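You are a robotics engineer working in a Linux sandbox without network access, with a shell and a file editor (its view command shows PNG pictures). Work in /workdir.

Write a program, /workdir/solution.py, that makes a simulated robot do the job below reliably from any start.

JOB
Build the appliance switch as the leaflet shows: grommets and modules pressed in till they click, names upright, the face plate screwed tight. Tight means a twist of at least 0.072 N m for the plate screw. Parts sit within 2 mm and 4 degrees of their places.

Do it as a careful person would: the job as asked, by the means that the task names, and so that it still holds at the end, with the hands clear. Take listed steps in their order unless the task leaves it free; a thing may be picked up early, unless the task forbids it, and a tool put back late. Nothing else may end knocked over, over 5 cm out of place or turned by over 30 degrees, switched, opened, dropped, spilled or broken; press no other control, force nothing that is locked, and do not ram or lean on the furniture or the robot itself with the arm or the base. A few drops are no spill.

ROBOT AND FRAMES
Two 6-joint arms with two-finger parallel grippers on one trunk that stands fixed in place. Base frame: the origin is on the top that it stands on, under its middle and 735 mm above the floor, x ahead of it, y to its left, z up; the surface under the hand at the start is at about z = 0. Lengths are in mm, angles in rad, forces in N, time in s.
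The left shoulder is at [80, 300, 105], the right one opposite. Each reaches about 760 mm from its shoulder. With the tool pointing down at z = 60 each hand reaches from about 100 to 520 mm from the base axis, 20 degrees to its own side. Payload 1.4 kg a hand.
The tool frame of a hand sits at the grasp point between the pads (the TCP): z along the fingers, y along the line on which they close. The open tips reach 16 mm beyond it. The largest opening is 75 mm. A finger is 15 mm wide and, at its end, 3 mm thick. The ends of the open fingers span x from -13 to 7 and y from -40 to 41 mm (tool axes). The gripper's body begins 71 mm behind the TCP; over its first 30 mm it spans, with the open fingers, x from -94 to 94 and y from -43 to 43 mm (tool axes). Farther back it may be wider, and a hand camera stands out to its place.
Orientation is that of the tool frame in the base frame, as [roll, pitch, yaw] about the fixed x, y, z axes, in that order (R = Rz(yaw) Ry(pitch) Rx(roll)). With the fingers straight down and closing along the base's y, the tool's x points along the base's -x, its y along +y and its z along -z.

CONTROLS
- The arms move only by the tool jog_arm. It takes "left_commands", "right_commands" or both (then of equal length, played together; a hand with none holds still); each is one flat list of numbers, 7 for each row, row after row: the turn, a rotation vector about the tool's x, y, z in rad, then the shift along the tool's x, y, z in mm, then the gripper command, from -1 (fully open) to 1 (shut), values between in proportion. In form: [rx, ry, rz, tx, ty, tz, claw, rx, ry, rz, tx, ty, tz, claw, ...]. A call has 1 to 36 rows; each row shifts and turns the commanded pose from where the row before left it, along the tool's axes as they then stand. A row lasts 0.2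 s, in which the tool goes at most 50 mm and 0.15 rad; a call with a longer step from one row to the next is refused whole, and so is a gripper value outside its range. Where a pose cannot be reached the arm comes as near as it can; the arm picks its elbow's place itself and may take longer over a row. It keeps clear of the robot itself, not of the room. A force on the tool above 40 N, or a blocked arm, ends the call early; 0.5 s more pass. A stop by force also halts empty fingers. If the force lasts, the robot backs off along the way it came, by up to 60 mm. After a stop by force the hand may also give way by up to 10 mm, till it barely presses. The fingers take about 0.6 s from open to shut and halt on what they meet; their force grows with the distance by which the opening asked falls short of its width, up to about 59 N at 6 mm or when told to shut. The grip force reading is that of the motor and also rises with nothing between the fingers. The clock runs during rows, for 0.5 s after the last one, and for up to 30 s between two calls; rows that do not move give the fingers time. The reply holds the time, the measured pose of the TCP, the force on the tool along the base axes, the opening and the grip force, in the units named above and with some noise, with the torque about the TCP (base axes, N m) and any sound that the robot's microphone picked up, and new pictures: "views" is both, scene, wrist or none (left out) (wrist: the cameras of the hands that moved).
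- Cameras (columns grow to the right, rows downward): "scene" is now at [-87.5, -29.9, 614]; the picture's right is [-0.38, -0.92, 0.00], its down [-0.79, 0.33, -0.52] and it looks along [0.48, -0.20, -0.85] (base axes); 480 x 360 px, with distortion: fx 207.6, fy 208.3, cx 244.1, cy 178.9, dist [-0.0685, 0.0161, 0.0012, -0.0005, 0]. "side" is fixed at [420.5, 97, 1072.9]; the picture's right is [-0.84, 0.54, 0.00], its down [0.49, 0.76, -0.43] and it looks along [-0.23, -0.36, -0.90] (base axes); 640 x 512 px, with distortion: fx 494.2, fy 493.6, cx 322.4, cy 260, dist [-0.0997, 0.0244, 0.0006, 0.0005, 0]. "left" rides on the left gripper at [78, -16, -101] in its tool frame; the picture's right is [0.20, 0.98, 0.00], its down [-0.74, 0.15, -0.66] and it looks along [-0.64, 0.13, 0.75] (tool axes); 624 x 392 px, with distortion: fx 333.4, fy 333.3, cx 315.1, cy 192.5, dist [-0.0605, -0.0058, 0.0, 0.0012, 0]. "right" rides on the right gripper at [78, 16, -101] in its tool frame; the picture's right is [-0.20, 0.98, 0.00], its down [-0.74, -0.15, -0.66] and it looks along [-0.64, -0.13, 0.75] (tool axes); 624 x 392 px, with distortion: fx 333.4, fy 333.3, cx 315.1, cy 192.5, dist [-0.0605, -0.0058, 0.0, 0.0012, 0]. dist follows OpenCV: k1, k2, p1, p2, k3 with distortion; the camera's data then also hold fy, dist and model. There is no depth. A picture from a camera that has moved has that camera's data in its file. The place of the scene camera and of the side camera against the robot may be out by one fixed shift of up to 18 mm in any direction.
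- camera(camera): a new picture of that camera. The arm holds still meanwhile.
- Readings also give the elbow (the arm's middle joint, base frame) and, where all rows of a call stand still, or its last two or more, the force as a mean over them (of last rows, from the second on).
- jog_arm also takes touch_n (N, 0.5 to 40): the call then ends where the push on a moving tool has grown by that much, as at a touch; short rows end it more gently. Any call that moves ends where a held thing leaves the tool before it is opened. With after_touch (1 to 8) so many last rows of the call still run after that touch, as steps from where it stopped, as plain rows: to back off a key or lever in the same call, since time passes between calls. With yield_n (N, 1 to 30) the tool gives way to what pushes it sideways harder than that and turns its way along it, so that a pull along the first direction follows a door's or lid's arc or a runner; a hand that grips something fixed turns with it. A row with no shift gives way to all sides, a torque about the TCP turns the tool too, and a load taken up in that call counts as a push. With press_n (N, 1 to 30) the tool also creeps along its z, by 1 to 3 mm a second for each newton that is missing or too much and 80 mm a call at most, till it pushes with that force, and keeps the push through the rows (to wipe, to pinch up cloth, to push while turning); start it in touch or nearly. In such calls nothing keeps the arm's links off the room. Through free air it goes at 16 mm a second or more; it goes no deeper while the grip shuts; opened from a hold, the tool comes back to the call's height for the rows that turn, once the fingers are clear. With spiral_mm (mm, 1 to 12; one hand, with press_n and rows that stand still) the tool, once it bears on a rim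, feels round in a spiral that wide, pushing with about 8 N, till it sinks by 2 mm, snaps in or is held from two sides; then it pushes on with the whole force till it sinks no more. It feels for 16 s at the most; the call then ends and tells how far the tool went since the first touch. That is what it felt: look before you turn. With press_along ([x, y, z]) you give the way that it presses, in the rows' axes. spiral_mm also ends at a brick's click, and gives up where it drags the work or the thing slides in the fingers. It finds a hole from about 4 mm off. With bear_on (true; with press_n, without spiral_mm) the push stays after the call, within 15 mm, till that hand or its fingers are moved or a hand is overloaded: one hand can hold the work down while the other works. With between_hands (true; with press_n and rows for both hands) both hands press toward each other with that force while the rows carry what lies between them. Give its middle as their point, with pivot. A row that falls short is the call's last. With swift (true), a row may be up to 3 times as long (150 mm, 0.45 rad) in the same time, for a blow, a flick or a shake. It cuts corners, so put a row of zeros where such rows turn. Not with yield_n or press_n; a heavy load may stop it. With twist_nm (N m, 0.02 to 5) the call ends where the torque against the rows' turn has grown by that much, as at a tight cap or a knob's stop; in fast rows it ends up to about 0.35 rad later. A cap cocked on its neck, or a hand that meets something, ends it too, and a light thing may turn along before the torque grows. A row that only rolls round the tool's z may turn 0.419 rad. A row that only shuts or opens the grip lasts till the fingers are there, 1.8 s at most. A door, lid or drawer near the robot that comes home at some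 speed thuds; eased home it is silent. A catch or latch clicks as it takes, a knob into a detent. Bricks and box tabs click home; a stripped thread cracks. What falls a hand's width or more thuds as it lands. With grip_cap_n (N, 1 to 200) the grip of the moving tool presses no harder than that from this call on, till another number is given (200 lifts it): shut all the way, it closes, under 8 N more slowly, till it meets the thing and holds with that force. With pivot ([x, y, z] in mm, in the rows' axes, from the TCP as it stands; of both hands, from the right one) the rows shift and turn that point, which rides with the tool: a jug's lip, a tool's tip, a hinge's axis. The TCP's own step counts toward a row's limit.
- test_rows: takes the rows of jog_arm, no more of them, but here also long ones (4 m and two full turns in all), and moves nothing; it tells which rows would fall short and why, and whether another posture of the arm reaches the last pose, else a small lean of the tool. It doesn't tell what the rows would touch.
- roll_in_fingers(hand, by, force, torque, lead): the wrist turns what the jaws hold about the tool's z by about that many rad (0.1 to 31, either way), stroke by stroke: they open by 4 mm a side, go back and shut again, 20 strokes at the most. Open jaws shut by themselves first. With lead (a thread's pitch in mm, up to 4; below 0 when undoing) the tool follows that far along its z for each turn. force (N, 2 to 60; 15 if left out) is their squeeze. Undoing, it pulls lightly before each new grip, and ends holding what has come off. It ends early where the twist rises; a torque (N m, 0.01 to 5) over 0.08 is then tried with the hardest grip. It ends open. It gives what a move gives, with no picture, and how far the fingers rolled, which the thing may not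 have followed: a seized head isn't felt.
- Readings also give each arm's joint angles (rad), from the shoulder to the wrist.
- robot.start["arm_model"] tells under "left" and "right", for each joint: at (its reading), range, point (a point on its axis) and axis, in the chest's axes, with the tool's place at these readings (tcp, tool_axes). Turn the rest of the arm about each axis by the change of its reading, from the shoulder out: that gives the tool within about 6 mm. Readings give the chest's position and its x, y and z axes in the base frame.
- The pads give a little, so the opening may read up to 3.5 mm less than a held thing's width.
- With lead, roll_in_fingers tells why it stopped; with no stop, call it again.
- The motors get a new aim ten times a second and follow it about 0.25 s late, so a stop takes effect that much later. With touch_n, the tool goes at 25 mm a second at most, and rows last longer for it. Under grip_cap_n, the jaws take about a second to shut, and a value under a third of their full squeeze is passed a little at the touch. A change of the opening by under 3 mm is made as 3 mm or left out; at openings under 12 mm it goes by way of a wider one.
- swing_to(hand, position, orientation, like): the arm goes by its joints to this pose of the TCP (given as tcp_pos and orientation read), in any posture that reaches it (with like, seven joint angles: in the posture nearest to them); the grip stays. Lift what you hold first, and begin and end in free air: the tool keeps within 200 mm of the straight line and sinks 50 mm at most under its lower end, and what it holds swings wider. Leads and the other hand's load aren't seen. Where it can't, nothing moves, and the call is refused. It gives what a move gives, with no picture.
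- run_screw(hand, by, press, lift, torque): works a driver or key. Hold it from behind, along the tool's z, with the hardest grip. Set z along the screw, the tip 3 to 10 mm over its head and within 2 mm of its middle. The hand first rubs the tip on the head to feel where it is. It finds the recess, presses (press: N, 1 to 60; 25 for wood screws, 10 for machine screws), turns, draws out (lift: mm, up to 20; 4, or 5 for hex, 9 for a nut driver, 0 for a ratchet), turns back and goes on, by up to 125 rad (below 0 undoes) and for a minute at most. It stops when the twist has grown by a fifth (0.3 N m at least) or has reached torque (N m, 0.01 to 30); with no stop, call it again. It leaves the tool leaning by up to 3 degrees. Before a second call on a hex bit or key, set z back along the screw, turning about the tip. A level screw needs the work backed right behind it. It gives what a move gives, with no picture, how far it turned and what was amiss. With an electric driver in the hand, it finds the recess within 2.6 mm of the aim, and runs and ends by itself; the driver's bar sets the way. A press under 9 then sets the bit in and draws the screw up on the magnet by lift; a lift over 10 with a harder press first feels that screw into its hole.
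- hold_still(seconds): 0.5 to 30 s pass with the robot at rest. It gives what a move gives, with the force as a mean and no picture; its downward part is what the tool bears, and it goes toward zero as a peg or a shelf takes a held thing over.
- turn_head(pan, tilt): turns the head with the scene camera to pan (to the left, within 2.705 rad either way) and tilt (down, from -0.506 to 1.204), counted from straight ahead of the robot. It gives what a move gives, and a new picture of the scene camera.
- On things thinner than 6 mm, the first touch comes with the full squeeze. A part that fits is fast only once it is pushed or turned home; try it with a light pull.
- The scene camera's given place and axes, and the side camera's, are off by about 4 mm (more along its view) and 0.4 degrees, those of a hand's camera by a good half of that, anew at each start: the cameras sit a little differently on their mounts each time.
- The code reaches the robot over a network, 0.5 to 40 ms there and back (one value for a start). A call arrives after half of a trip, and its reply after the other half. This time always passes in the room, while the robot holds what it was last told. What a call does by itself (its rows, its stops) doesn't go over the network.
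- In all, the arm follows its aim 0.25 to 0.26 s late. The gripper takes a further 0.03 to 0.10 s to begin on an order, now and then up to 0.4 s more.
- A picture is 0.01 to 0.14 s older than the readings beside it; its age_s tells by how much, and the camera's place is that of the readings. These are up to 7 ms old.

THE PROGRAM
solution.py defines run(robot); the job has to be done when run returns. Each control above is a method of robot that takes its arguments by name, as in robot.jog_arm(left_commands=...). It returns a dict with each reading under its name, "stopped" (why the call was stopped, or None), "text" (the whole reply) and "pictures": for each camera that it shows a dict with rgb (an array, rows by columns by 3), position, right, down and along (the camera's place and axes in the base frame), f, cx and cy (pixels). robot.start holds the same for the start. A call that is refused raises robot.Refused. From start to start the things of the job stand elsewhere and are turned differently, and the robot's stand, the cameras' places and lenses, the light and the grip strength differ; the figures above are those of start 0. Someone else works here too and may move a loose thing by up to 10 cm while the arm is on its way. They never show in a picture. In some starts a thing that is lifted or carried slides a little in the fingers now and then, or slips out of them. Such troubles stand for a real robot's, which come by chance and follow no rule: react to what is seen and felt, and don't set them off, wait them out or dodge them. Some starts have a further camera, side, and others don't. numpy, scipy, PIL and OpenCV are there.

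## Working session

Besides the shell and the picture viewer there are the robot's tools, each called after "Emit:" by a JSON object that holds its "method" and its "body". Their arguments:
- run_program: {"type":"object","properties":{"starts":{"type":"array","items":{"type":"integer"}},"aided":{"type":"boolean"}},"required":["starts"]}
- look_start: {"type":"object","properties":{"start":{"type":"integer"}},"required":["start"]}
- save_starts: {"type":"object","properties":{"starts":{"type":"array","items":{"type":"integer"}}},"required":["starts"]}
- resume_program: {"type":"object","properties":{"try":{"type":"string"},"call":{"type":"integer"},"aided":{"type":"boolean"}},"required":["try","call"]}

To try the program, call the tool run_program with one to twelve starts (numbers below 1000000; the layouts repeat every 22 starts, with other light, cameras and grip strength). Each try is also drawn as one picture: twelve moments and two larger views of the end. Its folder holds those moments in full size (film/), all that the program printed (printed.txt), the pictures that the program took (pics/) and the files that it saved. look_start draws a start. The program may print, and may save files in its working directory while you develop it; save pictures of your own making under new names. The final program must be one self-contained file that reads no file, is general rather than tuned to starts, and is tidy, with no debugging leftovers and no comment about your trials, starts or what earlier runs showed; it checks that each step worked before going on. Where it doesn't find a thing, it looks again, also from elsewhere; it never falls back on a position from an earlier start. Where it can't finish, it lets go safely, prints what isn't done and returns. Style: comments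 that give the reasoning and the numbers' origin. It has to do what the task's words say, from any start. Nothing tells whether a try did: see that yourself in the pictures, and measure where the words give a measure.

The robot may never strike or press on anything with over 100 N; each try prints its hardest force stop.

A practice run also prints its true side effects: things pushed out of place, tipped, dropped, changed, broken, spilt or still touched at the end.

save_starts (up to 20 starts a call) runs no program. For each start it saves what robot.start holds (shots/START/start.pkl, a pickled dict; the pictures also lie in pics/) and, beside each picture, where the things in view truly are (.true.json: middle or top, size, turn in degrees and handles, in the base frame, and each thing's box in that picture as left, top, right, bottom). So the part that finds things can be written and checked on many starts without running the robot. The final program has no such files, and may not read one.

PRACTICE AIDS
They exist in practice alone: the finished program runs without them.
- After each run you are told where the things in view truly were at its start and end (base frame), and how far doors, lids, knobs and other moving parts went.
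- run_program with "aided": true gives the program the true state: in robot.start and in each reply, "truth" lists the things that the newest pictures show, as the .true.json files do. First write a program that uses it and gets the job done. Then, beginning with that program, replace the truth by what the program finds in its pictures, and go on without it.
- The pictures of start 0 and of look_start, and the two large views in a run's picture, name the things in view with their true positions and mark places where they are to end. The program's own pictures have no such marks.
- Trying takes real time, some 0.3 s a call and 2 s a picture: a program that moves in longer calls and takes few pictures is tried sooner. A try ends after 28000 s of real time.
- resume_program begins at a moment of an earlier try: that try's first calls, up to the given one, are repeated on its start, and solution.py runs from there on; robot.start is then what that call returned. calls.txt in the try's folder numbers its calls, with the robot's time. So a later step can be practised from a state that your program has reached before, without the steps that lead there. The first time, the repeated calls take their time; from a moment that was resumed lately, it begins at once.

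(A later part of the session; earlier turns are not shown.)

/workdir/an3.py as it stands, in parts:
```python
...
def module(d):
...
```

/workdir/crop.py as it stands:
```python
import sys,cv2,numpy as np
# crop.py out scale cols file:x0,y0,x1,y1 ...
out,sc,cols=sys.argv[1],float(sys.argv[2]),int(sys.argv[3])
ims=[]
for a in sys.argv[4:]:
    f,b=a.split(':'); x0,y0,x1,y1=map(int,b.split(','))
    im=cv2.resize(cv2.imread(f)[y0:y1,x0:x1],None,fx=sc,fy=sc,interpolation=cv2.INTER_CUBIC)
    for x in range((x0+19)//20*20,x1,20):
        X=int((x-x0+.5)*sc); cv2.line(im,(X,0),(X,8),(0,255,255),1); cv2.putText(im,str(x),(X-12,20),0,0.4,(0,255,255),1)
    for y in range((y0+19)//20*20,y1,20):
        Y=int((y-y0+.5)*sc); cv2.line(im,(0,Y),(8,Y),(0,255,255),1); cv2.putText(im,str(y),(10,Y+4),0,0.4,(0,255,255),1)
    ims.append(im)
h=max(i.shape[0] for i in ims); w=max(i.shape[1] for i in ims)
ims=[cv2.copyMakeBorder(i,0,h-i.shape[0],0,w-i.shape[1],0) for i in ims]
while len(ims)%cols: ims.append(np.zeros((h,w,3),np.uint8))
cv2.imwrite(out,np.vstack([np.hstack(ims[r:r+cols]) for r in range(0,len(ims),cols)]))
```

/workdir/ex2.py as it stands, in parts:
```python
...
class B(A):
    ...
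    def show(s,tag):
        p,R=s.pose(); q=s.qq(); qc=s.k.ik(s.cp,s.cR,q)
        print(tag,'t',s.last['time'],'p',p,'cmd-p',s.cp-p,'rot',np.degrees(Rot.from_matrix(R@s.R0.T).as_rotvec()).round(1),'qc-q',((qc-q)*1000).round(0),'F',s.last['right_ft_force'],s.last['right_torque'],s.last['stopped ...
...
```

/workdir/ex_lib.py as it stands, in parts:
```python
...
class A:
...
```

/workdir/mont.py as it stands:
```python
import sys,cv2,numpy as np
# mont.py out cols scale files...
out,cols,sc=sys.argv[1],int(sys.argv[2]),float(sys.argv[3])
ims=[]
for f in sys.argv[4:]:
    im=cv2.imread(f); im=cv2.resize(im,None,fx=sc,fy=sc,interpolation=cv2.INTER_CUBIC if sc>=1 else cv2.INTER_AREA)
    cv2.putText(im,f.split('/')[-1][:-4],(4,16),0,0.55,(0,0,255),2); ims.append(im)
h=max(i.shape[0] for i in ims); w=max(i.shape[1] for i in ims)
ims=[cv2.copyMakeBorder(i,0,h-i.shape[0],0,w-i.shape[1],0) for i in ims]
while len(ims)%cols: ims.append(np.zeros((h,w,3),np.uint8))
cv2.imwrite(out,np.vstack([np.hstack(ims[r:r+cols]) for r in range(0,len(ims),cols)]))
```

View /workdir/v/a.png

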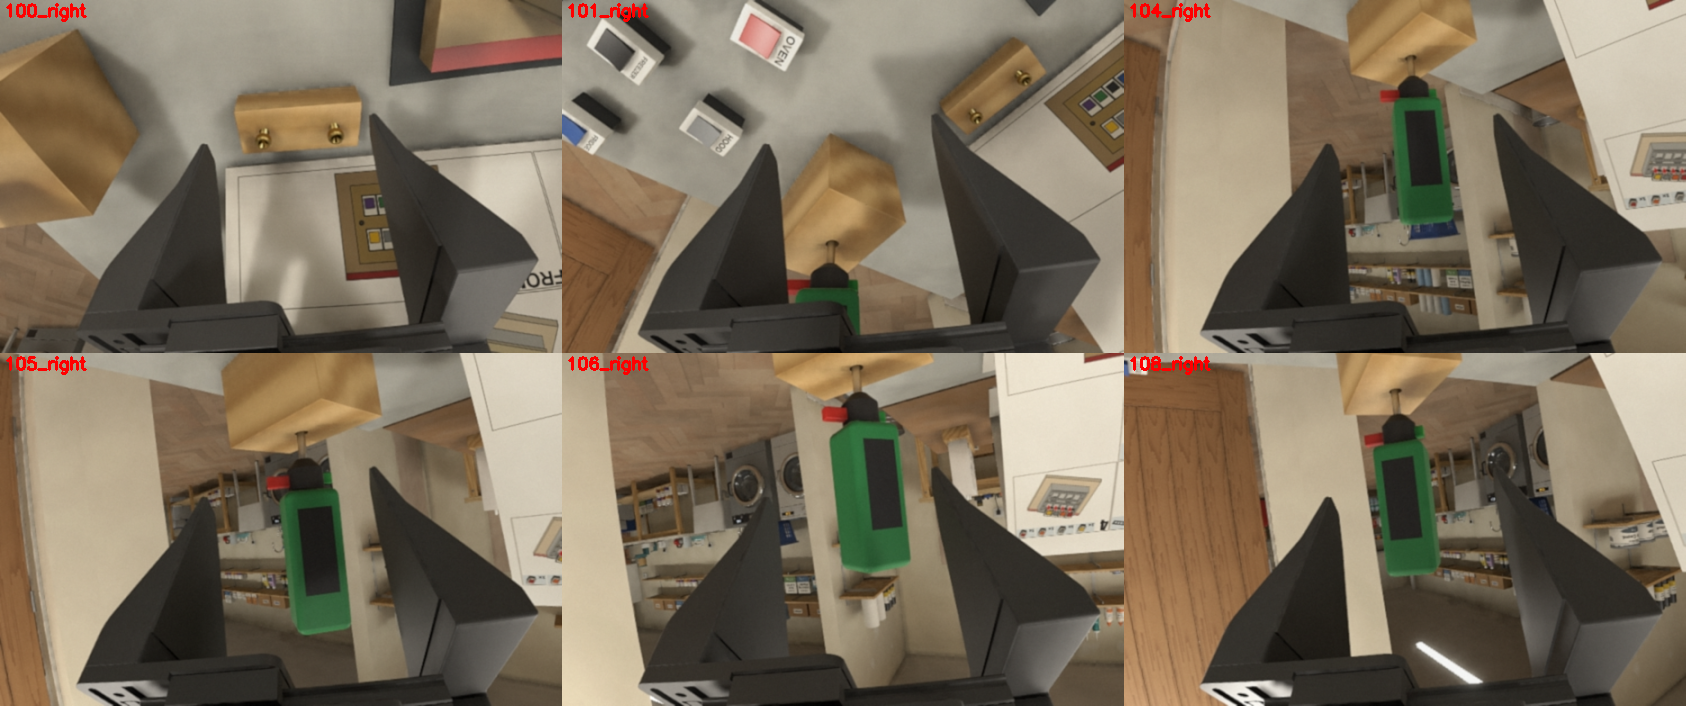

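```bash
mkdir -p /workdir/src; cd /workdir; cat > src/a_geometry.py <<'E'
"""Builds the appliance switch with the right arm, guided by that arm's hand camera."""
import itertools

import cv2
import numpy as np
from scipy import ndimage, optimize
from scipy.spatial.transform import Rotation


class Failed(Exception):
    """A step that did not work; the message says what was seen or felt."""


# ---------------------------------------------------------------------------------------------
# Poses: 4 x 4 matrices, in mm and rad
# ---------------------------------------------------------------------------------------------

def turn(vector):
    return cv2.Rodrigues(np.asarray(vector, float))[0]


def pose(position=(0, 0, 0), rotation=None):
    T = np.eye(4)
    T[:3, 3] = position
    if rotation is not None:
        T[:3, :3] = rotation
    return T


def flat(x=0, y=0, z=0, yaw=0):
    return pose((x, y, z), turn([0, 0, yaw]))


def inverse(T):
    return pose(-T[:3, :3].T @ T[:3, 3], T[:3, :3].T)


def apply(T, points):
    return np.asarray(points, float) @ T[:3, :3].T + T[:3, 3]


def from_step(step):
    """The pose for six numbers: a shift and a rotation vector."""
    return pose(step[:3], turn(step[3:]))


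def to_step(T):
    return np.r_[T[:3, 3], Rotation.from_matrix(T[:3, :3]).as_rotvec()]


def gap(goal, now):
    """The shift and the turn, in base axes, that lead from one pose to another."""
    return np.r_[goal[:3, 3] - now[:3, 3], to_step(goal @ inverse(now))[3:]]


def moved(T, x=0, y=0, z=0):
    return pose((x, y, z)) @ T


def at_height(T, z):
    return moved(T, z=z - T[2, 3])


def yaw_of(T):
    return np.arctan2(T[1, 0], T[0, 0])


def tilt_of(T):
    return np.arccos(np.clip(T[2, 2], -1, 1))


def wrap(angle, period=2 * np.pi):
    return (angle + period / 2) % period - period / 2


def heading(angle):
    return np.array([np.cos(angle), np.sin(angle)])


def apart(A, B):
    """The distance of two poses, seen from above."""
    return np.linalg.norm(A[:2, 3] - B[:2, 3])


def hand_at(x, y, z, yaw, lean=0.0):
    """The tool pointing down, its camera looking along yaw; lean swings the tips that way."""
    return flat(x, y, z, yaw) @ pose(rotation=turn([0, np.pi - lean, 0]))
E
cat > src/b_arm.py <<'E'


# ---------------------------------------------------------------------------------------------
# The arm
# ---------------------------------------------------------------------------------------------

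JOINTS = [0, 1, 3, 4, 5, 6]                                 # the third of the seven never moves
STIFFNESS = np.array([80, 80, 80, 10, 10, 10]) * 1e3        # N mm/rad: force read over lag read
FRICTION = np.array([4, 9.5, 9, 9, 7, 4]) * 1e-3            # rad by which a moving joint trails


class Chain:
    """The arm's kinematics, from robot.start["arm_model"]."""

    def __init__(self, start, side):
        model, chest = start["arm_model"][side], np.array(start["chest position"])
        self.rest = np.array(model["at"])[JOINTS]
        self.limits = np.array(model["range"])[JOINTS]
        self.points = np.array(model["point"])[JOINTS] + chest
        axes = np.array(model["axis"])[JOINTS]
        self.axes = axes / np.linalg.norm(axes, axis=1, keepdims=True)
        self.tool = pose(model["tcp"] + chest,
                         Rotation.from_matrix(np.transpose(model["tool_axes"])).as_matrix())

    def forward(self, q):
        """The tool's pose and its Jacobian."""
        R, t, axes, points = np.eye(3), np.zeros(3), [], []
        for axis, point, angle in zip(self.axes, self.points, q - self.rest):
            axes.append(R @ axis)
            points.append(R @ point + t)
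            R = R @ turn(axis * angle)
            t = points[-1] - R @ point
        T = pose(t, R) @ self.tool
        return T, np.vstack([np.cross(axes, T[:3, 3] - points).T, np.transpose(axes)])

    def solve(self, goal, q):
        """The joint angles near q that give this pose, or None."""
        for _ in range(40):
            T, J = self.forward(q)
            step = np.linalg.lstsq(J, gap(goal, T), rcond=None)[0]
            if abs(step).max() < 1e-5:
                return q
            q = q + step * min(1, 0.3 / abs(step).max())
        return None


class Arm:
    """Moves the hand to true poses in spite of joint offsets, sag and friction.

    A joint comes to rest short of its aim by sag + friction in the way it last went. The sag is
    tracked from move to move and both are added to the aim. Since rows are steps from the last
    commanded pose, that pose is kept here as well.
    """

    def __init__(self, robot, side):
        self.robot, self.side = robot, side
        self.chain = Chain(robot.start, side)
        self.axis = self.chain.points[0, :2]        # where the arm's first joint stands
        self.offsets = np.zeros(6)                  # true joint angle minus reading
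        self.sag = np.zeros(6)
        self.claw = -1.0
        self.heard = []
        self.read(robot.start)
        self.aim = self.q.copy()

    def read(self, reply):
        """Takes in a reply. Joint and pose readings are merged, each weighed by its noise."""
        self.reply = reply
        q = np.array(reply[self.side + "_joint angles"])[JOINTS]
        told = pose(reply[self.side + "_tcp_pos"],
                    Rotation.from_euler("xyz", reply[self.side + "_orientation"]).as_matrix())
        T, J = self.chain.forward(q)
        weight = 1 / np.array([0.15] * 3 + [1.5e-3] * 3)
        rows = np.vstack([J * weight[:, None], np.eye(6) / 0.7e-3])
        self.q = q + np.linalg.lstsq(rows, np.r_[gap(told, T) * weight, np.zeros(6)], rcond=None)[0]
        self.opening = reply[self.side + "_opening"]

    @property
    def tool(self):
        return self.chain.forward(self.q + self.offsets)[0]

    def joints_for(self, goal, near=None, margin=0.02):
        """The readings at which the hand truly has this pose, or None if it is out of reach."""
        q = self.chain.solve(goal, (self.q if near is None else near) + self.offsets)
        if q is None:
            return None
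        q = q - self.offsets
        low, high = self.chain.limits.T
        return q if ((q > low + margin) & (q < high - margin)).all() else None

    def send(self, aims, **options):
        """Plays a list of joint aims, one to a row."""
        for first in range(0, len(aims), 36):
            rows, last = [], self.chain.forward(self.aim)[0]
            for self.aim in aims[first:first + 36]:
                T = self.chain.forward(self.aim)[0]
                step = to_step(inverse(last) @ T)
                rows += [*step[3:], *step[:3], self.claw]
                last = T
            rows = {self.side + "_commands": [float(value) for value in rows]}
            self.read(self.robot.jog_arm(**rows, **options))
            if self.reply["stopped"] or any("out of reach" in key for key in self.reply):
                self.aim = self.q.copy()
                raise Failed(f"the arm was stopped: {self.reply['stopped'] or 'out of reach'}")

    def anchor(self):
        """Makes the commanded pose known: swing_to is the one control that sets it outright."""
        self.aim = self.q + self.sag
        T = self.chain.forward(self.aim)[0]
        self.read(self.robot.swing_to(
            hand=self.side, position=T[:3, 3].tolist(),
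            orientation=Rotation.from_matrix(T[:3, :3]).as_euler("xyz").tolist(),
            like=self.reply[self.side + "_joint angles"]))

    def path(self, start, goal, pace, q):
        """Joint angles along a straight line, eased at both ends, at most pace mm to a row."""
        step = gap(goal, start)
        rows = max(np.linalg.norm(step[:3]) / pace, np.linalg.norm(step[3:]) / min(0.13, pace / 200))
        rows = int(np.ceil(rows * np.pi / 2)) + 1
        path = []
        for share in (1 - np.cos(np.arange(1, rows + 1) * np.pi / rows)) / 2:
            q = self.joints_for(pose(start[:3, 3] + share * step[:3],
                                     turn(share * step[3:]) @ start[:3, :3]), q)
            if q is None:
                raise Failed("a pose on the way is out of reach")
            path.append(q)
        return path

    def move(self, *goals, pace=40, learn=True):
        """Goes through these poses along straight lines."""
        start, path = self.tool, [self.q]
        for goal in goals:
            path += self.path(start, goal, pace, path[-1])
            start = goal
        lag, aims, ways = self.aim - self.q - self.sag, [], np.zeros(6)
        for before, q in zip(path, path[1:]):
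            # A joint that turns about first has to be led through its friction; one that hardly
            # moves keeps its lag, as breaking it loose would only scatter it.
            share = np.clip(abs(q - before) / 0.004, 0, 1)
            lag = lag + share * (np.sign(q - before) * FRICTION * 0.8 - lag)
            ways = ways + share * (np.sign(q - before) - ways)
            aims.append(q + self.sag + np.clip(lag, -1.5 * FRICTION, 1.5 * FRICTION))
        self.send(aims)
        if learn:
            self.sag += 0.5 * abs(ways) * (self.aim - self.q - self.sag - ways * FRICTION)

    def settle(self, goal, point=(0, 0, 0), within=0.4, height=1.0, tilt=0.012, tries=8):
        """Nudges single joints until a point of the tool is where the goal pose has it."""
        allowed = np.array([within, within, height, tilt, tilt, 0.008])
        offset = pose(point)
        for _ in range(tries):
            T, J = self.chain.forward(self.q + self.offsets)
            J[:3] += np.cross(J[3:].T, T[:3, :3] @ point).T
            error = gap(goal @ offset, T @ offset) / allowed
            if abs(error).max() < 1:
                return True
            J, lag = J / allowed[:, None], self.aim - self.q - self.sag
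            # Each joint that is moved adds its own scatter, 1 mrad if it goes on in its way and
            # 2.5 mrad if it turns about: take the set of joints that leaves the least in all.
            best = None
            for used in itertools.product((False, True), repeat=6):
                change = np.zeros(6)
                change[list(used)] = np.linalg.lstsq(J[:, used], error, rcond=None)[0]
                scatter = np.where(change * lag > 0, 1e-3, 2.5e-3) * used
                cost = np.sum((error - J @ change) ** 2) + 0.3 * np.sum((J * scatter) ** 2)
                if any(used) and (best is None or cost < best[0]):
                    best = cost, change
            change = best[1]
            way = np.sign(change)
            aim = np.where(way == 0, self.aim,
                           self.q + self.sag + change + way * np.maximum(way * lag, 0.6 * FRICTION))
            before = self.q
            self.send([self.aim + share * (aim - self.aim) for share in (0.65, 1)])
            went = way * (self.q - before) > 0.002
            self.sag += 0.3 * went * (self.aim - self.q - self.sag - way * FRICTION)
        return False

    def grip(self, opening, rows=1, **options):
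        """Asks for this opening in mm; 0 is the hardest grip."""
        self.claw = float(np.clip(1 - opening / 37.5, -1, 1))
        self.send([self.aim] * rows, **options)
E
cat > src/c_vision.py <<'E'


# ---------------------------------------------------------------------------------------------
# Seeing: shapes are lists of edge points, laid over a picture and fitted to its edges
# ---------------------------------------------------------------------------------------------

class Shape:
    """Points on a thing's edges with the edges' directions, and the blocks that may hide them."""

    def __init__(self, *parts):
        self.points, self.along, self.facing = (np.zeros((0, 3)) for _ in range(3))
        self.blocks = []                            # (pose, half size)
        for shape, T in parts:
            self.add(apply(T, shape.points), shape.along @ T[:3, :3].T, shape.facing @ T[:3, :3].T)
            self.blocks += [(T @ B, half) for B, half in shape.blocks]

    def add(self, points, along, facing=(0, 0, 0)):
        self.points = np.vstack([self.points, points])
        self.along = np.vstack([self.along, np.broadcast_to(along, points.shape)])
        self.facing = np.vstack([self.facing, np.broadcast_to(facing, points.shape)])

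    def line(self, a, b, count, trim=1.5):
        """The ends are left out: corners are rounded and blurred."""
        a, b = np.array(a, float), np.array(b, float)
        length = np.linalg.norm(b - a)
        way, piece = (b - a) / length, (length - 2 * trim) / count
        self.add(a + np.outer(trim + (np.arange(count) + 0.5) * piece, way), way * piece)

    def rectangle(self, x, y, z, half_x, half_y, spacing):
        corners = [(x + a * half_x, y + b * half_y, z) for a, b in ((-1, -1), (1, -1), (1, 1), (-1, 1))]
        for a, b, half in zip(corners, corners[1:] + corners[:1], (half_x, half_y) * 2):
            self.line(a, b, max(2, round(2 * half / spacing)))

    def circle(self, x, y, z, radius, count, front_only=False):
        angle = np.arange(count) * 2 * np.pi / count
        out = np.c_[np.cos(angle), np.sin(angle), np.zeros(count)]
        self.add(np.array([x, y, z]) + radius * out, np.cross([0, 0, 0.3 * radius], out), out * front_only)

    def block(self, xs, ys, zs):
        spans = np.array([xs, ys, zs], float)
        self.blocks.append((pose(spans.mean(1)), abs(spans[:, 1] - spans[:, 0]) / 2))

    def hides(self, points, eye):
        """Which points lie behind a block. Blocks are taken 0.15 mm smaller to spare their edges."""
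        hidden = np.zeros(len(points), bool)
        for B, half in self.blocks:
            back = inverse(B)
            start = apply(back, points)
            ray = apply(back, eye) - start + 1e-9
            a, b = (0.15 - half - start) / ray, (half - 0.15 - start) / ray
            hidden |= np.maximum(np.minimum(a, b).max(1), 0) < np.minimum(np.maximum(a, b).min(1), 1)
        return hidden

    def seen_from(self, eye):
        return ~self.hides(self.points, eye) & (((eye - self.points) * self.facing).sum(1) >= 0)


class View:
    """A picture, the camera's pose, and what stands in front of the things."""

    def __init__(self, picture, camera):
        self.image = picture["rgb"].astype(np.float32) / 255
        self.focal = np.array([picture["f"], picture.get("fy", picture["f"])])
        self.centre = np.array([picture["cx"], picture["cy"]])
        self.lens = np.array(picture.get("dist", np.zeros(5)), float)
        self.camera = camera
        self.free = np.ones(self.image.shape[:2], np.uint8)

    def pixels(self, points):
        """Where points given in the camera's frame show (OpenCV's lens model)."""
        xy = points[..., :2] / np.maximum(points[..., 2:], 1.0)
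        x, y = xy[..., :1], xy[..., 1:]
        r2 = np.minimum(x * x + y * y, 2.5)         # the model folds back far outside the picture
        k1, k2, p1, p2, k3 = self.lens
        skew = np.concatenate([2 * p1 * x * y + p2 * (r2 + 2 * x * x),
                               p1 * (r2 + 2 * y * y) + 2 * p2 * x * y], -1)
        return (xy * (1 + r2 * (k1 + r2 * (k2 + r2 * k3))) + skew) * self.focal + self.centre

    def project(self, points):
        return self.pixels(apply(inverse(self.camera), points))

    def cover(self, points, margin=3):
        """Marks the outline of these points, grown by margin pixels, as not to be used."""
        hull = cv2.convexHull(np.clip(self.project(points), -3000, 3000).round().astype(np.int32))
        cv2.fillConvexPoly(self.free, hull, 0)
        cv2.polylines(self.free, [hull], True, 0, 2 * margin)

    def is_free(self, pixels, border=3):
        u, v = np.moveaxis(np.clip(pixels, -1, 9999).round().astype(int), -1, 0)
        rows, columns = self.free.shape
        inside = (u >= border) & (u < columns - border) & (v >= border) & (v < rows - border)
        return inside & (self.free[v * inside, u * inside] > 0)

    def sample(self, pixels):
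        grid = pixels.reshape(len(pixels), -1, 2).astype(np.float32)
        values = cv2.remap(self.image, grid, None, cv2.INTER_CUBIC, borderMode=cv2.BORDER_REPLICATE)
        return values.reshape(*pixels.shape[:-1], 3)

    def colours(self, points):
        """The colours at those of the points that show."""
        pixels = self.project(points)
        return self.sample(pixels)[self.is_free(pixels)]

    def visible(self, shape, T, front=None):
        """The numbers of the shape's points that show, with the shape at T."""
        eye, points = self.camera[:3, 3], apply(T, shape.points)
        shown = self.is_free(self.project(points)) & shape.seen_from(apply(inverse(T), eye))
        if front is not None:
            shown &= ~front.hides(points, eye)
        return np.nonzero(shown)[0]

    def edges(self, points, along, reach):
        """For each edge point: the normal, the nearest clear edge within reach pixels along that
        normal, and that edge's contrast."""
        pixels = self.project(points)
        tangent = self.project(points + along / 2) - self.project(points - along / 2)
        normal = tangent[:, ::-1] * [1, -1] / (np.linalg.norm(tangent, axis=1, keepdims=True) + 1e-9)
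        steps = np.arange(-reach - 1.5, reach + 1.51, 0.5)
        profile = self.sample(pixels[:, None, None] + normal[:, None, None] * steps[:, None, None]
                              + tangent[:, None, None] * np.linspace(-0.4, 0.4, 5)[:, None]).mean(2)
        slope = np.linalg.norm(profile[:, 2:] - profile[:, :-2], axis=2)
        peak = (slope[:, 1:-1] > slope[:, :-2]) & (slope[:, 1:-1] >= slope[:, 2:])
        contrast = peak * slope[:, 1:-1] / (np.linalg.norm(profile[:, 2:-2], axis=2) + 0.1)
        steps = steps[2:-2]
        best = (np.minimum(contrast, 0.2) * np.exp(-0.5 * (steps / (0.6 * reach)) ** 2)).argmax(1)
        each = np.arange(len(points))
        a, b, c = (slope[each, best + k] for k in range(3))
        shift = steps[best] + 0.25 * (a - c) / np.minimum(a - 2 * b + c, -1e-6)   # parabola's top
        return normal, pixels + normal * np.clip(shift, -reach, reach)[:, None], contrast[each, best]


class Fit:
    """A shape fitted to a view's edges, starting from a guess.

    spread holds the guess's standard deviations (three shifts, three turns, the shape's axes).
    The result: pose; known, the inverse covariance that the edges alone give; shown, the share of
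    the shape's edge points that are in view; match, the share of those that lie on an edge.
    """

    def __init__(self, view, shape, guess, spread, reaches=(6, 4, 3, 2), front=None):
        self.pose, self.known, self.match = guess, np.zeros((6, 6)), 0.0
        prior = np.diag(1 / np.square(spread))
        nudges = np.array([0.01] * 3 + [1e-4] * 3)
        for reach in reaches:
            shown = view.visible(shape, self.pose, front)
            eye = apply(inverse(self.pose), view.camera[:3, 3])
            self.shown = len(shown) / max(1, shape.seen_from(eye).sum())
            if len(shown) < 6:
                self.match = 0.0
                return
            points = shape.points[shown]
            normal, found, contrast = view.edges(apply(self.pose, points),
                                                 shape.along[shown] @ self.pose[:3, :3].T, reach)

            def misses(T):
                return ((view.project(apply(T, points)) - found) * normal).sum(1)

            for _ in range(3):
                miss = misses(self.pose)
                J = np.transpose([misses(self.pose @ from_step(step)) - miss
                                  for step in np.diag(nudges)]) / nudges
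                # An edge is good to about 0.4 px; faint and far-off ones count for less.
                weight = np.clip((contrast - 0.015) / 0.08, 0, 1) / (1 + (miss / (0.2 * reach)) ** 2) / 0.4 ** 2
                self.known = J.T @ (J * weight[:, None])
                pull = J.T @ (weight * miss) + prior @ to_step(inverse(guess) @ self.pose)
                self.pose = self.pose @ from_step(-np.linalg.solve(self.known + prior, pull))
            self.match = np.mean((abs(misses(self.pose)) < 0.9) & (contrast > 0.025))


def search(view, shape, around, radius, yaws, cell=1.5, count=1, least=0.15):
    """Tries the shape at all places within radius of a pose and turned by all yaws about the
    vertical. Gives the best places' (score, pose), where 1 is an edge under every point.

    The picture is redrawn as seen from above for each height at which the shape has level edges.
    Edge directions are kept as complex numbers of twice their angle, so that dark-to-light and
    light-to-dark agree and crossing edges count against a place.
    """
    shape = Shape((shape, pose(rotation=around[:3, :3])))
    level = abs(shape.along[:, 2]) < 0.3 * np.linalg.norm(shape.along, axis=1)
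    points, along = shape.points[level], shape.along[level]
    heights = np.round(points[:, 2] / cell) * cell
    rim, half = int(np.linalg.norm(points[:, :2], axis=1).max() / cell) + 1, int(radius / cell)
    steps, size = np.arange(-half - rim, half + rim + 1) * cell, 2 * half + 1
    fields = {}
    for height in set(heights):
        grid = np.stack(np.broadcast_arrays(steps[:, None], steps, height), -1) + around[:3, 3]
        pixels = view.project(grid)
        top = cv2.GaussianBlur(np.sqrt(np.maximum(view.sample(pixels), 0)), (0, 0), 0.7)
        slope = (cv2.Sobel(top, -1, 0, 1) + 1j * cv2.Sobel(top, -1, 1, 0)).astype(np.complex64)
        field = (slope ** 2).sum(2) / ((abs(slope) ** 2).sum(2) + 0.15 ** 2) * view.is_free(pixels)
        fields[height] = ndimage.gaussian_filter(field, 0.6)
    eye = view.camera[:3, 3] - around[:3, 3]
    scores = np.zeros((len(yaws), size, size), np.float32)
    for score, yaw in zip(scores, yaws):
        seen = shape.seen_from(apply(flat(yaw=-yaw), eye))[level]
        cells = np.round(apply(flat(yaw=yaw), points[seen])[:, :2] / cell).astype(int) + rim
        phases = -np.exp(-2j * (np.arctan2(along[seen, 1], along[seen, 0]) + yaw)) / seen.sum()
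        for (i, j), height, phase in zip(cells, heights[seen], phases.astype(np.complex64)):
            score += (fields[height][i:i + size, j:j + size] * phase).real
    best = scores.max(0)
    peaks = np.argwhere((best == ndimage.maximum_filter(best, int(16 / cell) | 1)) & (best > least))
    found = []
    for i, j in sorted(peaks, key=lambda peak: -best[tuple(peak)])[:count]:
        turned = around @ pose(rotation=turn(around[2, :3] * yaws[scores[:, i, j].argmax()]))
        found.append((best[i, j], moved(turned, (i - half) * cell, (j - half) * cell)))
    return found
E
python crop.py v/a.png 4 3 runs/007_start1/pics/003_right.png:400,40,520,130 runs/007_start2/pics/003_right.png:380,30,560,190 runs/007_start1/pics/005_right.png:230,70,370,190; python mont.py v/b.png 3 0.9 $(ls runs/006_start0/pics/*_right.png | sed -n '2p;5p;9p')
```

```text
(no output)
```

View /workdir/v/a.png

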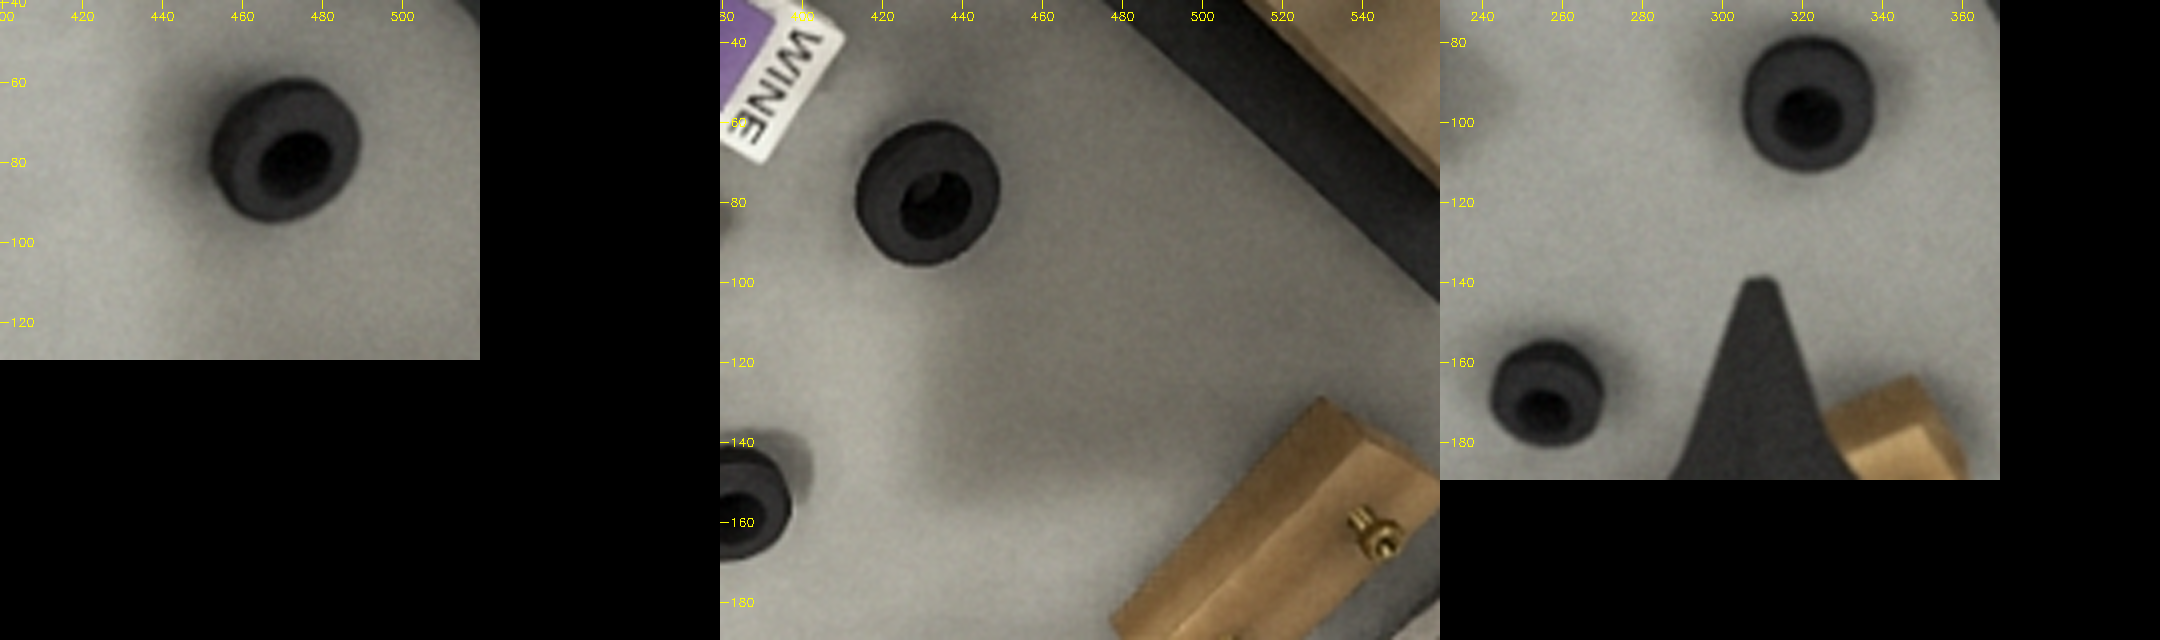

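```bash
cd /workdir; cat > src/d_shapes.py <<'E'


# ---------------------------------------------------------------------------------------------
# The things. Sizes are measured from close pictures. Each frame lies in the middle of the thing's
# underside, with x toward the leaflet's top; the box's lies on the table under it.
# ---------------------------------------------------------------------------------------------

FLOOR, LEDGE, RIM = 22.0, 48.0, 60.0        # heights in the box
THICK = 8.0                                 # of yokes and plate
RAILS = 18.0                                # the height at which they are laid out
ROWS = (32.0, -32.0)                        # x of the top and the bottom row
WINDOWS = (40.5, 13.5, -13.5, -40.5)        # y of a row's places, left to right
HOLES = ((12.0, 28.0), (12.0, -28.0))       # for the grommets
POSTS = (60.3, -60.3)                       # y of the screws' posts and of the pins
BEZEL = (18.4, 30.2)                        # a module's white part, over its foot
FLANGE = (8.0, 16.0)                        # a grommet's wide part, over its foot
TIPS = 15.5                                 # the fingertips' reach beyond the TCP


def box_shape():
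    box = Shape()
    box.rectangle(0, 0, 2, 114.9, 114.9, 10)                    # mat
    box.rectangle(0, 0, 20, 100, 100, 8)                        # board
    box.line((88, -100, 20), (88, 100, 20), 24)                 # red stripe
    for height, half in ((20, 69.65), (59.6, 69.65), (59.6, 67.3)):
        box.rectangle(0, 0, height, half, half, 8)              # walls
    box.block((-100, 100), (-100, 100), (2, 20))
    for side, (x, y), post in zip((1, -1), HOLES, POSTS):
        box.circle(x, y, FLOOR, 10, 20)
        box.circle(0, post, RIM, 5.1, 12)
        box.line((-67.3, 54.6 * side, 47.8), (67.3, 54.6 * side, 47.8), 18)
        wall = (67.3 * side, 69.65 * side)
        box.block((-69.65, 69.65), wall, (20, 59.6))
        box.block(wall, (-69.65, 69.65), (20, 59.6))
        box.block((-67.3, 67.3), (54.6 * side, 67.3 * side), (45.8, 47.8))
    return box


def frame_shape(half_x, half_y, windows, window_half, hole):
    """A flat part with windows in a line and a hole at each end."""
    frame = Shape()
    for height in (0.3, THICK - 0.3):                           # the edges are slightly rounded
        frame.rectangle(0, 0, height, half_x, half_y, 8)
        for x, y in windows:
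            frame.rectangle(x, y, height, *window_half, 7)
    for y in POSTS:
        frame.circle(0, y, THICK - 0.3, hole, 8)
    for axis, half in enumerate((half_x, half_y)):
        middles = sorted({window[axis] for window in windows})
        ends = [-half] + [m + s * window_half[axis] for m in middles for s in (-1, 1)] + [half]
        for bar in zip(ends[::2], ends[1::2]):
            spans = [(-half_x, half_x), (-half_y, half_y), (0.3, THICK - 0.3)]
            spans[axis] = bar
            frame.block(*spans)
    return frame


def module_shape():
    module, (low, high) = Shape(), BEZEL
    module.rectangle(0, 0, high, 19, 12.25, 6)
    module.rectangle(0, 0, low, 19, 12.25, 6)
    module.rectangle(0, 0, 2, 17, 11, 6)
    rocker = [(-14, -8.9, high + 0.7), (6.4, -8.9, high + 4), (6.4, 8.9, high + 4), (-14, 8.9, high + 0.7)]
    for a, b in zip(rocker, rocker[1:] + rocker[:1]):
        module.line(a, b, 3)
    for a, b in itertools.product((-1, 1), repeat=2):
        module.line((17 * a, 11 * b, 2), (17 * a, 11 * b, low), 3)
    module.block((-19, 19), (-12.25, 12.25), BEZEL)
    module.block((-17, 17), (-11, 11), (2, low))
    return module


def grommet_shape():
    grommet = Shape()
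    grommet.circle(0, 0, FLANGE[1], 13, 24)
    grommet.circle(0, 0, FLANGE[1], 7, 12)
    grommet.circle(0, 0, FLANGE[0], 13, 24, front_only=True)
    return grommet


def finger_edges(opening, eye):
    """The fingers' outlines in the tool's frame. The inner one shows only from beside it."""
    fingers = Shape()
    for side in (-1, 1):
        tip, nail, knee, root, far_tip, far_root = (np.array([
            (5.02, 0.05, 14.59), (5.9, 2.7, 14.68), (6.21, 7.55, -13.25), (6.38, 25.51, -56.35),
            (-7.86, -0.18, 11.97), (-49.33, 2.12, -36.19)]) + [0, opening / 2, 0]) * [1, side, 1]
        fingers.line(tip, nail, 1, 0.5)
        fingers.line(nail, knee, 6)
        fingers.line(knee, root, 8, 3)
        if side * (tip[1] - eye[1]) > 8:
            fingers.line(tip, far_tip, 2)
            fingers.line(far_tip, far_root, 10, 3)
    return fingers


def hand_hulls(opening):
    """Convex pieces that enclose the fingers and their carriage, in the tool's frame."""
    hulls = [list(itertools.product((-90, -20), (-75, 75), (-75, -62)))]
    # Cuts through a finger: its far side (x), its thickness (y) and where the cut lies (z).
    cuts = ((-7, 2.9, TIPS), (-30, 7.6, -13.3), (-70, 25.5, -56.4), (-70, 25.5, -71))
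    for side, pair in itertools.product((-1, 1), zip(cuts, cuts[1:])):
        hulls.append([(x, side * (opening / 2 + y), z) for far, thick, z in pair
                      for x in (6.3, far) for y in (0, thick)])
    return hulls


BOX = box_shape()
YOKE = frame_shape(24, 65.5, [(0, y) for y in WINDOWS], (17.4, 11.4), 2.4)
PLATE = frame_shape(73, 73, [(x, 0) for x in ROWS], (19.8, 53.5), 2.7)
MODULE = module_shape()
GROMMET = grommet_shape()
E
cat > src/e_eye.py <<'E'


# ---------------------------------------------------------------------------------------------
# The hand camera, and the calibration of camera and joints against the box
# ---------------------------------------------------------------------------------------------

# The camera's place on the tool, and its right, down and forward axes, from the robot's data.
MOUNT = pose((78, 16, -101), Rotation.from_matrix(np.transpose(
    [(-0.20, 0.98, 0.00), (-0.74, -0.15, -0.66), (-0.64, -0.13, 0.75)])).as_matrix())


class Eye:
    """Takes pictures and knows where they truly were taken from.

    The hand's true pose differs from the reading mainly by a fixed offset in each joint. These
    offsets, the camera's seat and the box's place are solved together from pictures of the
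    fingers (which give the seat) and of the box (which stands level on the table).
    """

    def __init__(self, arm):
        self.arm, self.mount, self.box = arm, MOUNT, None
        self.sightings = []         # (joint readings or None, fitted pose in the camera, weights)

    def picture(self):
        reply = self.arm.robot.camera(camera=self.arm.side)
        return reply["pictures"][self.arm.side]

    def look(self):
        view = View(self.picture(), self.arm.tool @ self.mount)
        view.q = self.arm.q
        for hull in hand_hulls(self.arm.opening):
            view.cover(apply(self.arm.tool, hull))
        return view

    def note(self, view, fit, q, floor):
        """Keeps a fit for the calibration; floor is what no fit can beat (play in the joints)."""
        covariance = np.linalg.inv(fit.known + 1e-6 * np.eye(6))
        seen = inverse(view.camera) @ fit.pose
        lever = np.array([to_step(inverse(seen) @ from_step(step) @ seen) for step in np.diag(floor)])
        weights = np.linalg.cholesky(np.linalg.inv(covariance + lever.T @ lever)).T
        self.sightings.append((q, seen, weights))

    def note_fingers(self):
        view = View(self.picture(), self.mount)
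        fit = Fit(view, finger_edges(self.arm.opening, self.mount[:3, 3]), np.eye(4),
                  [2.5] * 3 + [0.005] * 3, (10, 8, 6, 4, 3, 2))
        if fit.match > 0.6:
            self.note(view, fit, None, [0.1] * 3 + [1e-3] * 3)
            self.solve()
        return fit

    def note_box(self, view, fit):
        self.box = fit.pose if self.box is None else self.box
        self.note(view, fit, view.q, [0.4] * 3 + [2.5e-3] * 3)
        self.solve()

    def solve(self):
        box = np.eye(4) if self.box is None else self.box
        # Joints are out by up to some degrees, the camera's seat by 2 mm and a third of a degree.
        spread = np.array([0.002] + [0.03] * 5 + [2.5] * 3 + [0.006] * 3)

        def misses(x):
            mount, out = MOUNT @ from_step(x[6:12]), [x[:12] / spread]
            for q, seen, weights in self.sightings:
                thing = np.eye(4) if q is None else (
                    inverse(self.arm.chain.forward(q + x[:6])[0]) @ flat(x[12], x[13], 0, x[14]))
                out.append(weights @ to_step(inverse(seen) @ inverse(mount) @ thing))
            return np.concatenate(out)

        x = np.r_[self.arm.offsets, to_step(inverse(MOUNT) @ self.mount), box[:2, 3], yaw_of(box)]
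        result = optimize.least_squares(misses, x, x_scale=np.r_[spread, 5, 5, 0.02],
                                        loss="soft_l1", f_scale=2.0, max_nfev=15)
        x = result.x
        self.misses = result.fun
        self.arm.offsets, self.mount = x[:6], MOUNT @ from_step(x[6:12])
        if self.box is not None:
            self.box = flat(x[12], x[13], 0, x[14])


def find_box(view, around):
    """Finds the box with a camera that may still be tilted by some degrees from its reading."""
    camera, fits = view.camera, []
    for pitch, roll in itertools.product(np.radians([-4, 0, 4]), repeat=2):
        view.camera = pose(camera[:3, 3], turn([roll, pitch, 0]) @ camera[:3, :3])
        for _, T in search(view, BOX, around, 130, np.radians(np.arange(-45, 45, 3)), cell=4, least=0):
            # The box is nearly square; its top is the side with the red stripe.
            T = max((T @ flat(yaw=k * np.pi / 2) for k in range(4)), key=lambda T: redness(view, T))
            fit = Fit(view, BOX, T, [20] * 3 + [0.1] * 3, (14, 10, 8, 6, 4, 3, 2))
            fit.pose = camera @ inverse(view.camera) @ fit.pose
            fits.append(fit)
    view.camera = camera
    fits = [fit for fit in fits if fit.match > 0.55 and fit.shown > 0.4 and redness(view, fit.pose) > 0.5]
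    return max(fits, key=lambda fit: fit.match, default=None)


def redness(view, box):
    """The share of the stripe's places in view that are red."""
    points = np.array([(94, y, 20) for y in range(-96, 97, 4)], float)
    points = points[~BOX.hides(points, apply(inverse(box), view.camera[:3, 3]))]
    colours = view.colours(apply(box, points)) if len(points) else np.zeros((0, 3))
    red = colours[:, 0] - colours[:, 1] > 2 * abs(colours[:, 1] - colours[:, 2]) + 0.06
    return red.sum() / max(len(colours), 4)
E
cat > lib.py <<'E'
import glob as _g
for _f in sorted(_g.glob('/workdir/src/[a-z]_*.py')): exec(compile(open(_f).read(),_f,'exec'))
import pickle,time,json
np.set_printoptions(suppress=True,precision=2,linewidth=200)
def draw(view,shape,T,sc=2,im=None,col=(0,255,0),front=None):
    if im is None:
        im=(view.image[:,:,::-1]*255).astype(np.uint8).copy(); im[view.free==0]=im[view.free==0]//2+np.array([60,0,0],np.uint8)
        im=cv2.resize(im,None,fx=sc,fy=sc,interpolation=cv2.INTER_CUBIC)
    if shape is None: return im
    i=view.visible(shape,T,front)
    a=view.project(apply(T,shape.points[i]+shape.along[i]*.3));b=view.project(apply(T,shape.points[i]-shape.along[i]*.3))
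    for p,q in zip(a,b): cv2.line(im,tuple((((p+.5)*sc-.5)*16).astype(int)),tuple((((q+.5)*sc-.5)*16).astype(int)),col,1,cv2.LINE_AA,4)
    return im
def tile(ims,cols,fn):
    ims=list(ims)
    h=max(i.shape[0] for i in ims); w=max(i.shape[1] for i in ims)
    ims=[cv2.copyMakeBorder(i,0,h-i.shape[0],0,w-i.shape[1],0) for i in ims]
    while len(ims)%cols: ims.append(ims[0]*0)
    cv2.imwrite(fn,np.vstack([np.hstack(ims[r:r+cols]) for r in range(0,len(ims),cols)]))
class Fake:
    def __init__(s,start): s.start=start; s.pic=start['pictures']['right']
    def camera(s,camera): return {'pictures':{'right':s.pic}}
E
cat > t1.py <<'E'
from lib import *
ims=[]
for s,run in [(1,'007'),(2,'007'),(3,'007'),(4,'007')]:
    r=Fake(pickle.load(open(f'shots/{s}/start.pkl','rb'))); arm=Arm(r,'right'); eye=Eye(arm)
    f=eye.note_fingers(); print('fingers',round(f.match,2),to_step(inverse(MOUNT)@eye.mount)*[1,1,1,1e3,1e3,1e3])
    L=pickle.load(open(f'runs/{run}_start{s}/log.pkl','rb'))
    def look(k): arm.read(L[k]); r.pic=L[k]['pics']['right']; return eye.look()
    v=look(4); t=time.time(); f=find_box(v,flat(340,-300)); print('t',time.time()-t)
    if f is None: print('none'); ims.append(draw(v,None,None,1)); continue
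    print(f.match,f.shown,to_step(f.pose)); eye.note_box(v,f); ims.append(draw(v,BOX,f.pose,1))
    for k in (6,1,3):
        v=look(k); f=Fit(v,BOX,eye.box,[5]*3+[.03]*3,(12,8,6,4,3,2)); print(k,round(f.match,2),round(f.shown,2),to_step(inverse(eye.box)@f.pose)*[1,1,1,1e3,1e3,1e3]); eye.note_box(v,f)
        if k==6: ims.append(draw(v,BOX,f.pose,1))
    print('off',arm.offsets*1e3,'box',to_step(eye.box),'rms',np.std(eye.misses))
    pickle.dump((arm.offsets,eye.mount,eye.box),open(f'runs/{run}_start{s}/cal.pkl','wb'))
tile(ims[:6],3,'v/a.png')
E
python t1.py
```

```text
fingers 0.98 [ 1.27  0.93 -0.96 -6.54 -1.17  0.85]
t 1.3510470390319824
0.9763513513513513 0.7308641975308642 [ 352.99 -293.66   -0.31    0.03    0.02   -0.04]
6 0.93 0.48 [ 2.19  1.68  0.01  2.35 -2.51 -5.43]
1 0.94 0.61 [-0.33 -0.2   0.85 -6.35  2.61  1.77]
3 0.95 0.36 [ 0.07 -0.61 -0.14 -3.3  -2.6   2.52]
off [  0.    -0.18   5.77 -19.99  26.26 -33.02] box [ 359.3  -300.35    0.      0.      0.     -0.01] rms 0.7534668175546424
fingers 0.98 [ 0.19  1.73 -8.11 -2.33  0.19  0.88]
t 1.31785249710083
0.9636363636363636 0.6790123456790124 [ 362.46 -292.31    7.66   -0.01   -0.05    0.03]
6 0.94 0.53 [-0.56 -3.5  -0.77 -0.27 -1.03 -5.56]
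1 0.97 0.64 [-2.24  1.05 -0.62 -4.33  4.75  4.06]
3 0.96 0.41 [-0.18 -0.1  -0.61 -4.13  2.92  1.09]
off [  0.    -2.44  18.27  37.75 -14.76  30.32] box [ 342.25 -291.77    0.      0.      0.     -0.  ] rms 0.8360975158337337
fingers 1.0 [-2.21 -0.11 -2.84  2.15 -0.09  1.24]
t 1.3414931297302246
0.967032967032967 0.674074074074074 [ 364.79 -304.9     9.49   -0.03   -0.07   -0.04]
6 0.94 0.55 [ 1.42  0.82 -0.66 -2.66  1.28 -4.23]
1 0.95 0.69 [-0.54 -1.11  0.69 -0.9   4.49  2.6 ]
3 0.92 0.43 [-0.72 -0.78 -0.33 -4.05  3.39  1.61]
off [ -0.    -1.74  20.84  48.18 -27.18 -42.78] box [ 338.92 -293.72    0.      0.      0.      0.  ] rms 0.7201055626192662
fingers 0.98 [ 0.73  1.06 -2.08 -1.13 -0.    2.81]
t 1.3633568286895752
0.9858657243816255 0.6987654320987654 [ 362.25 -300.76    7.14   -0.01   -0.05   -0.01]
6 0.92 0.52 [ 1.08 -0.35 -0.5  -4.19  0.22 -2.45]
1 0.9 0.66 [-0.63 -0.32 -0.45 -1.46  2.73  2.62]
3 0.93 0.39 [-0.38 -0.45 -0.18 -3.79  4.03  3.81]
off [ -0.     1.52  11.97  40.9  -16.77 -23.69] box [ 342.07 -294.59    0.      0.      0.      0.01] rms 0.5738422442373468
```

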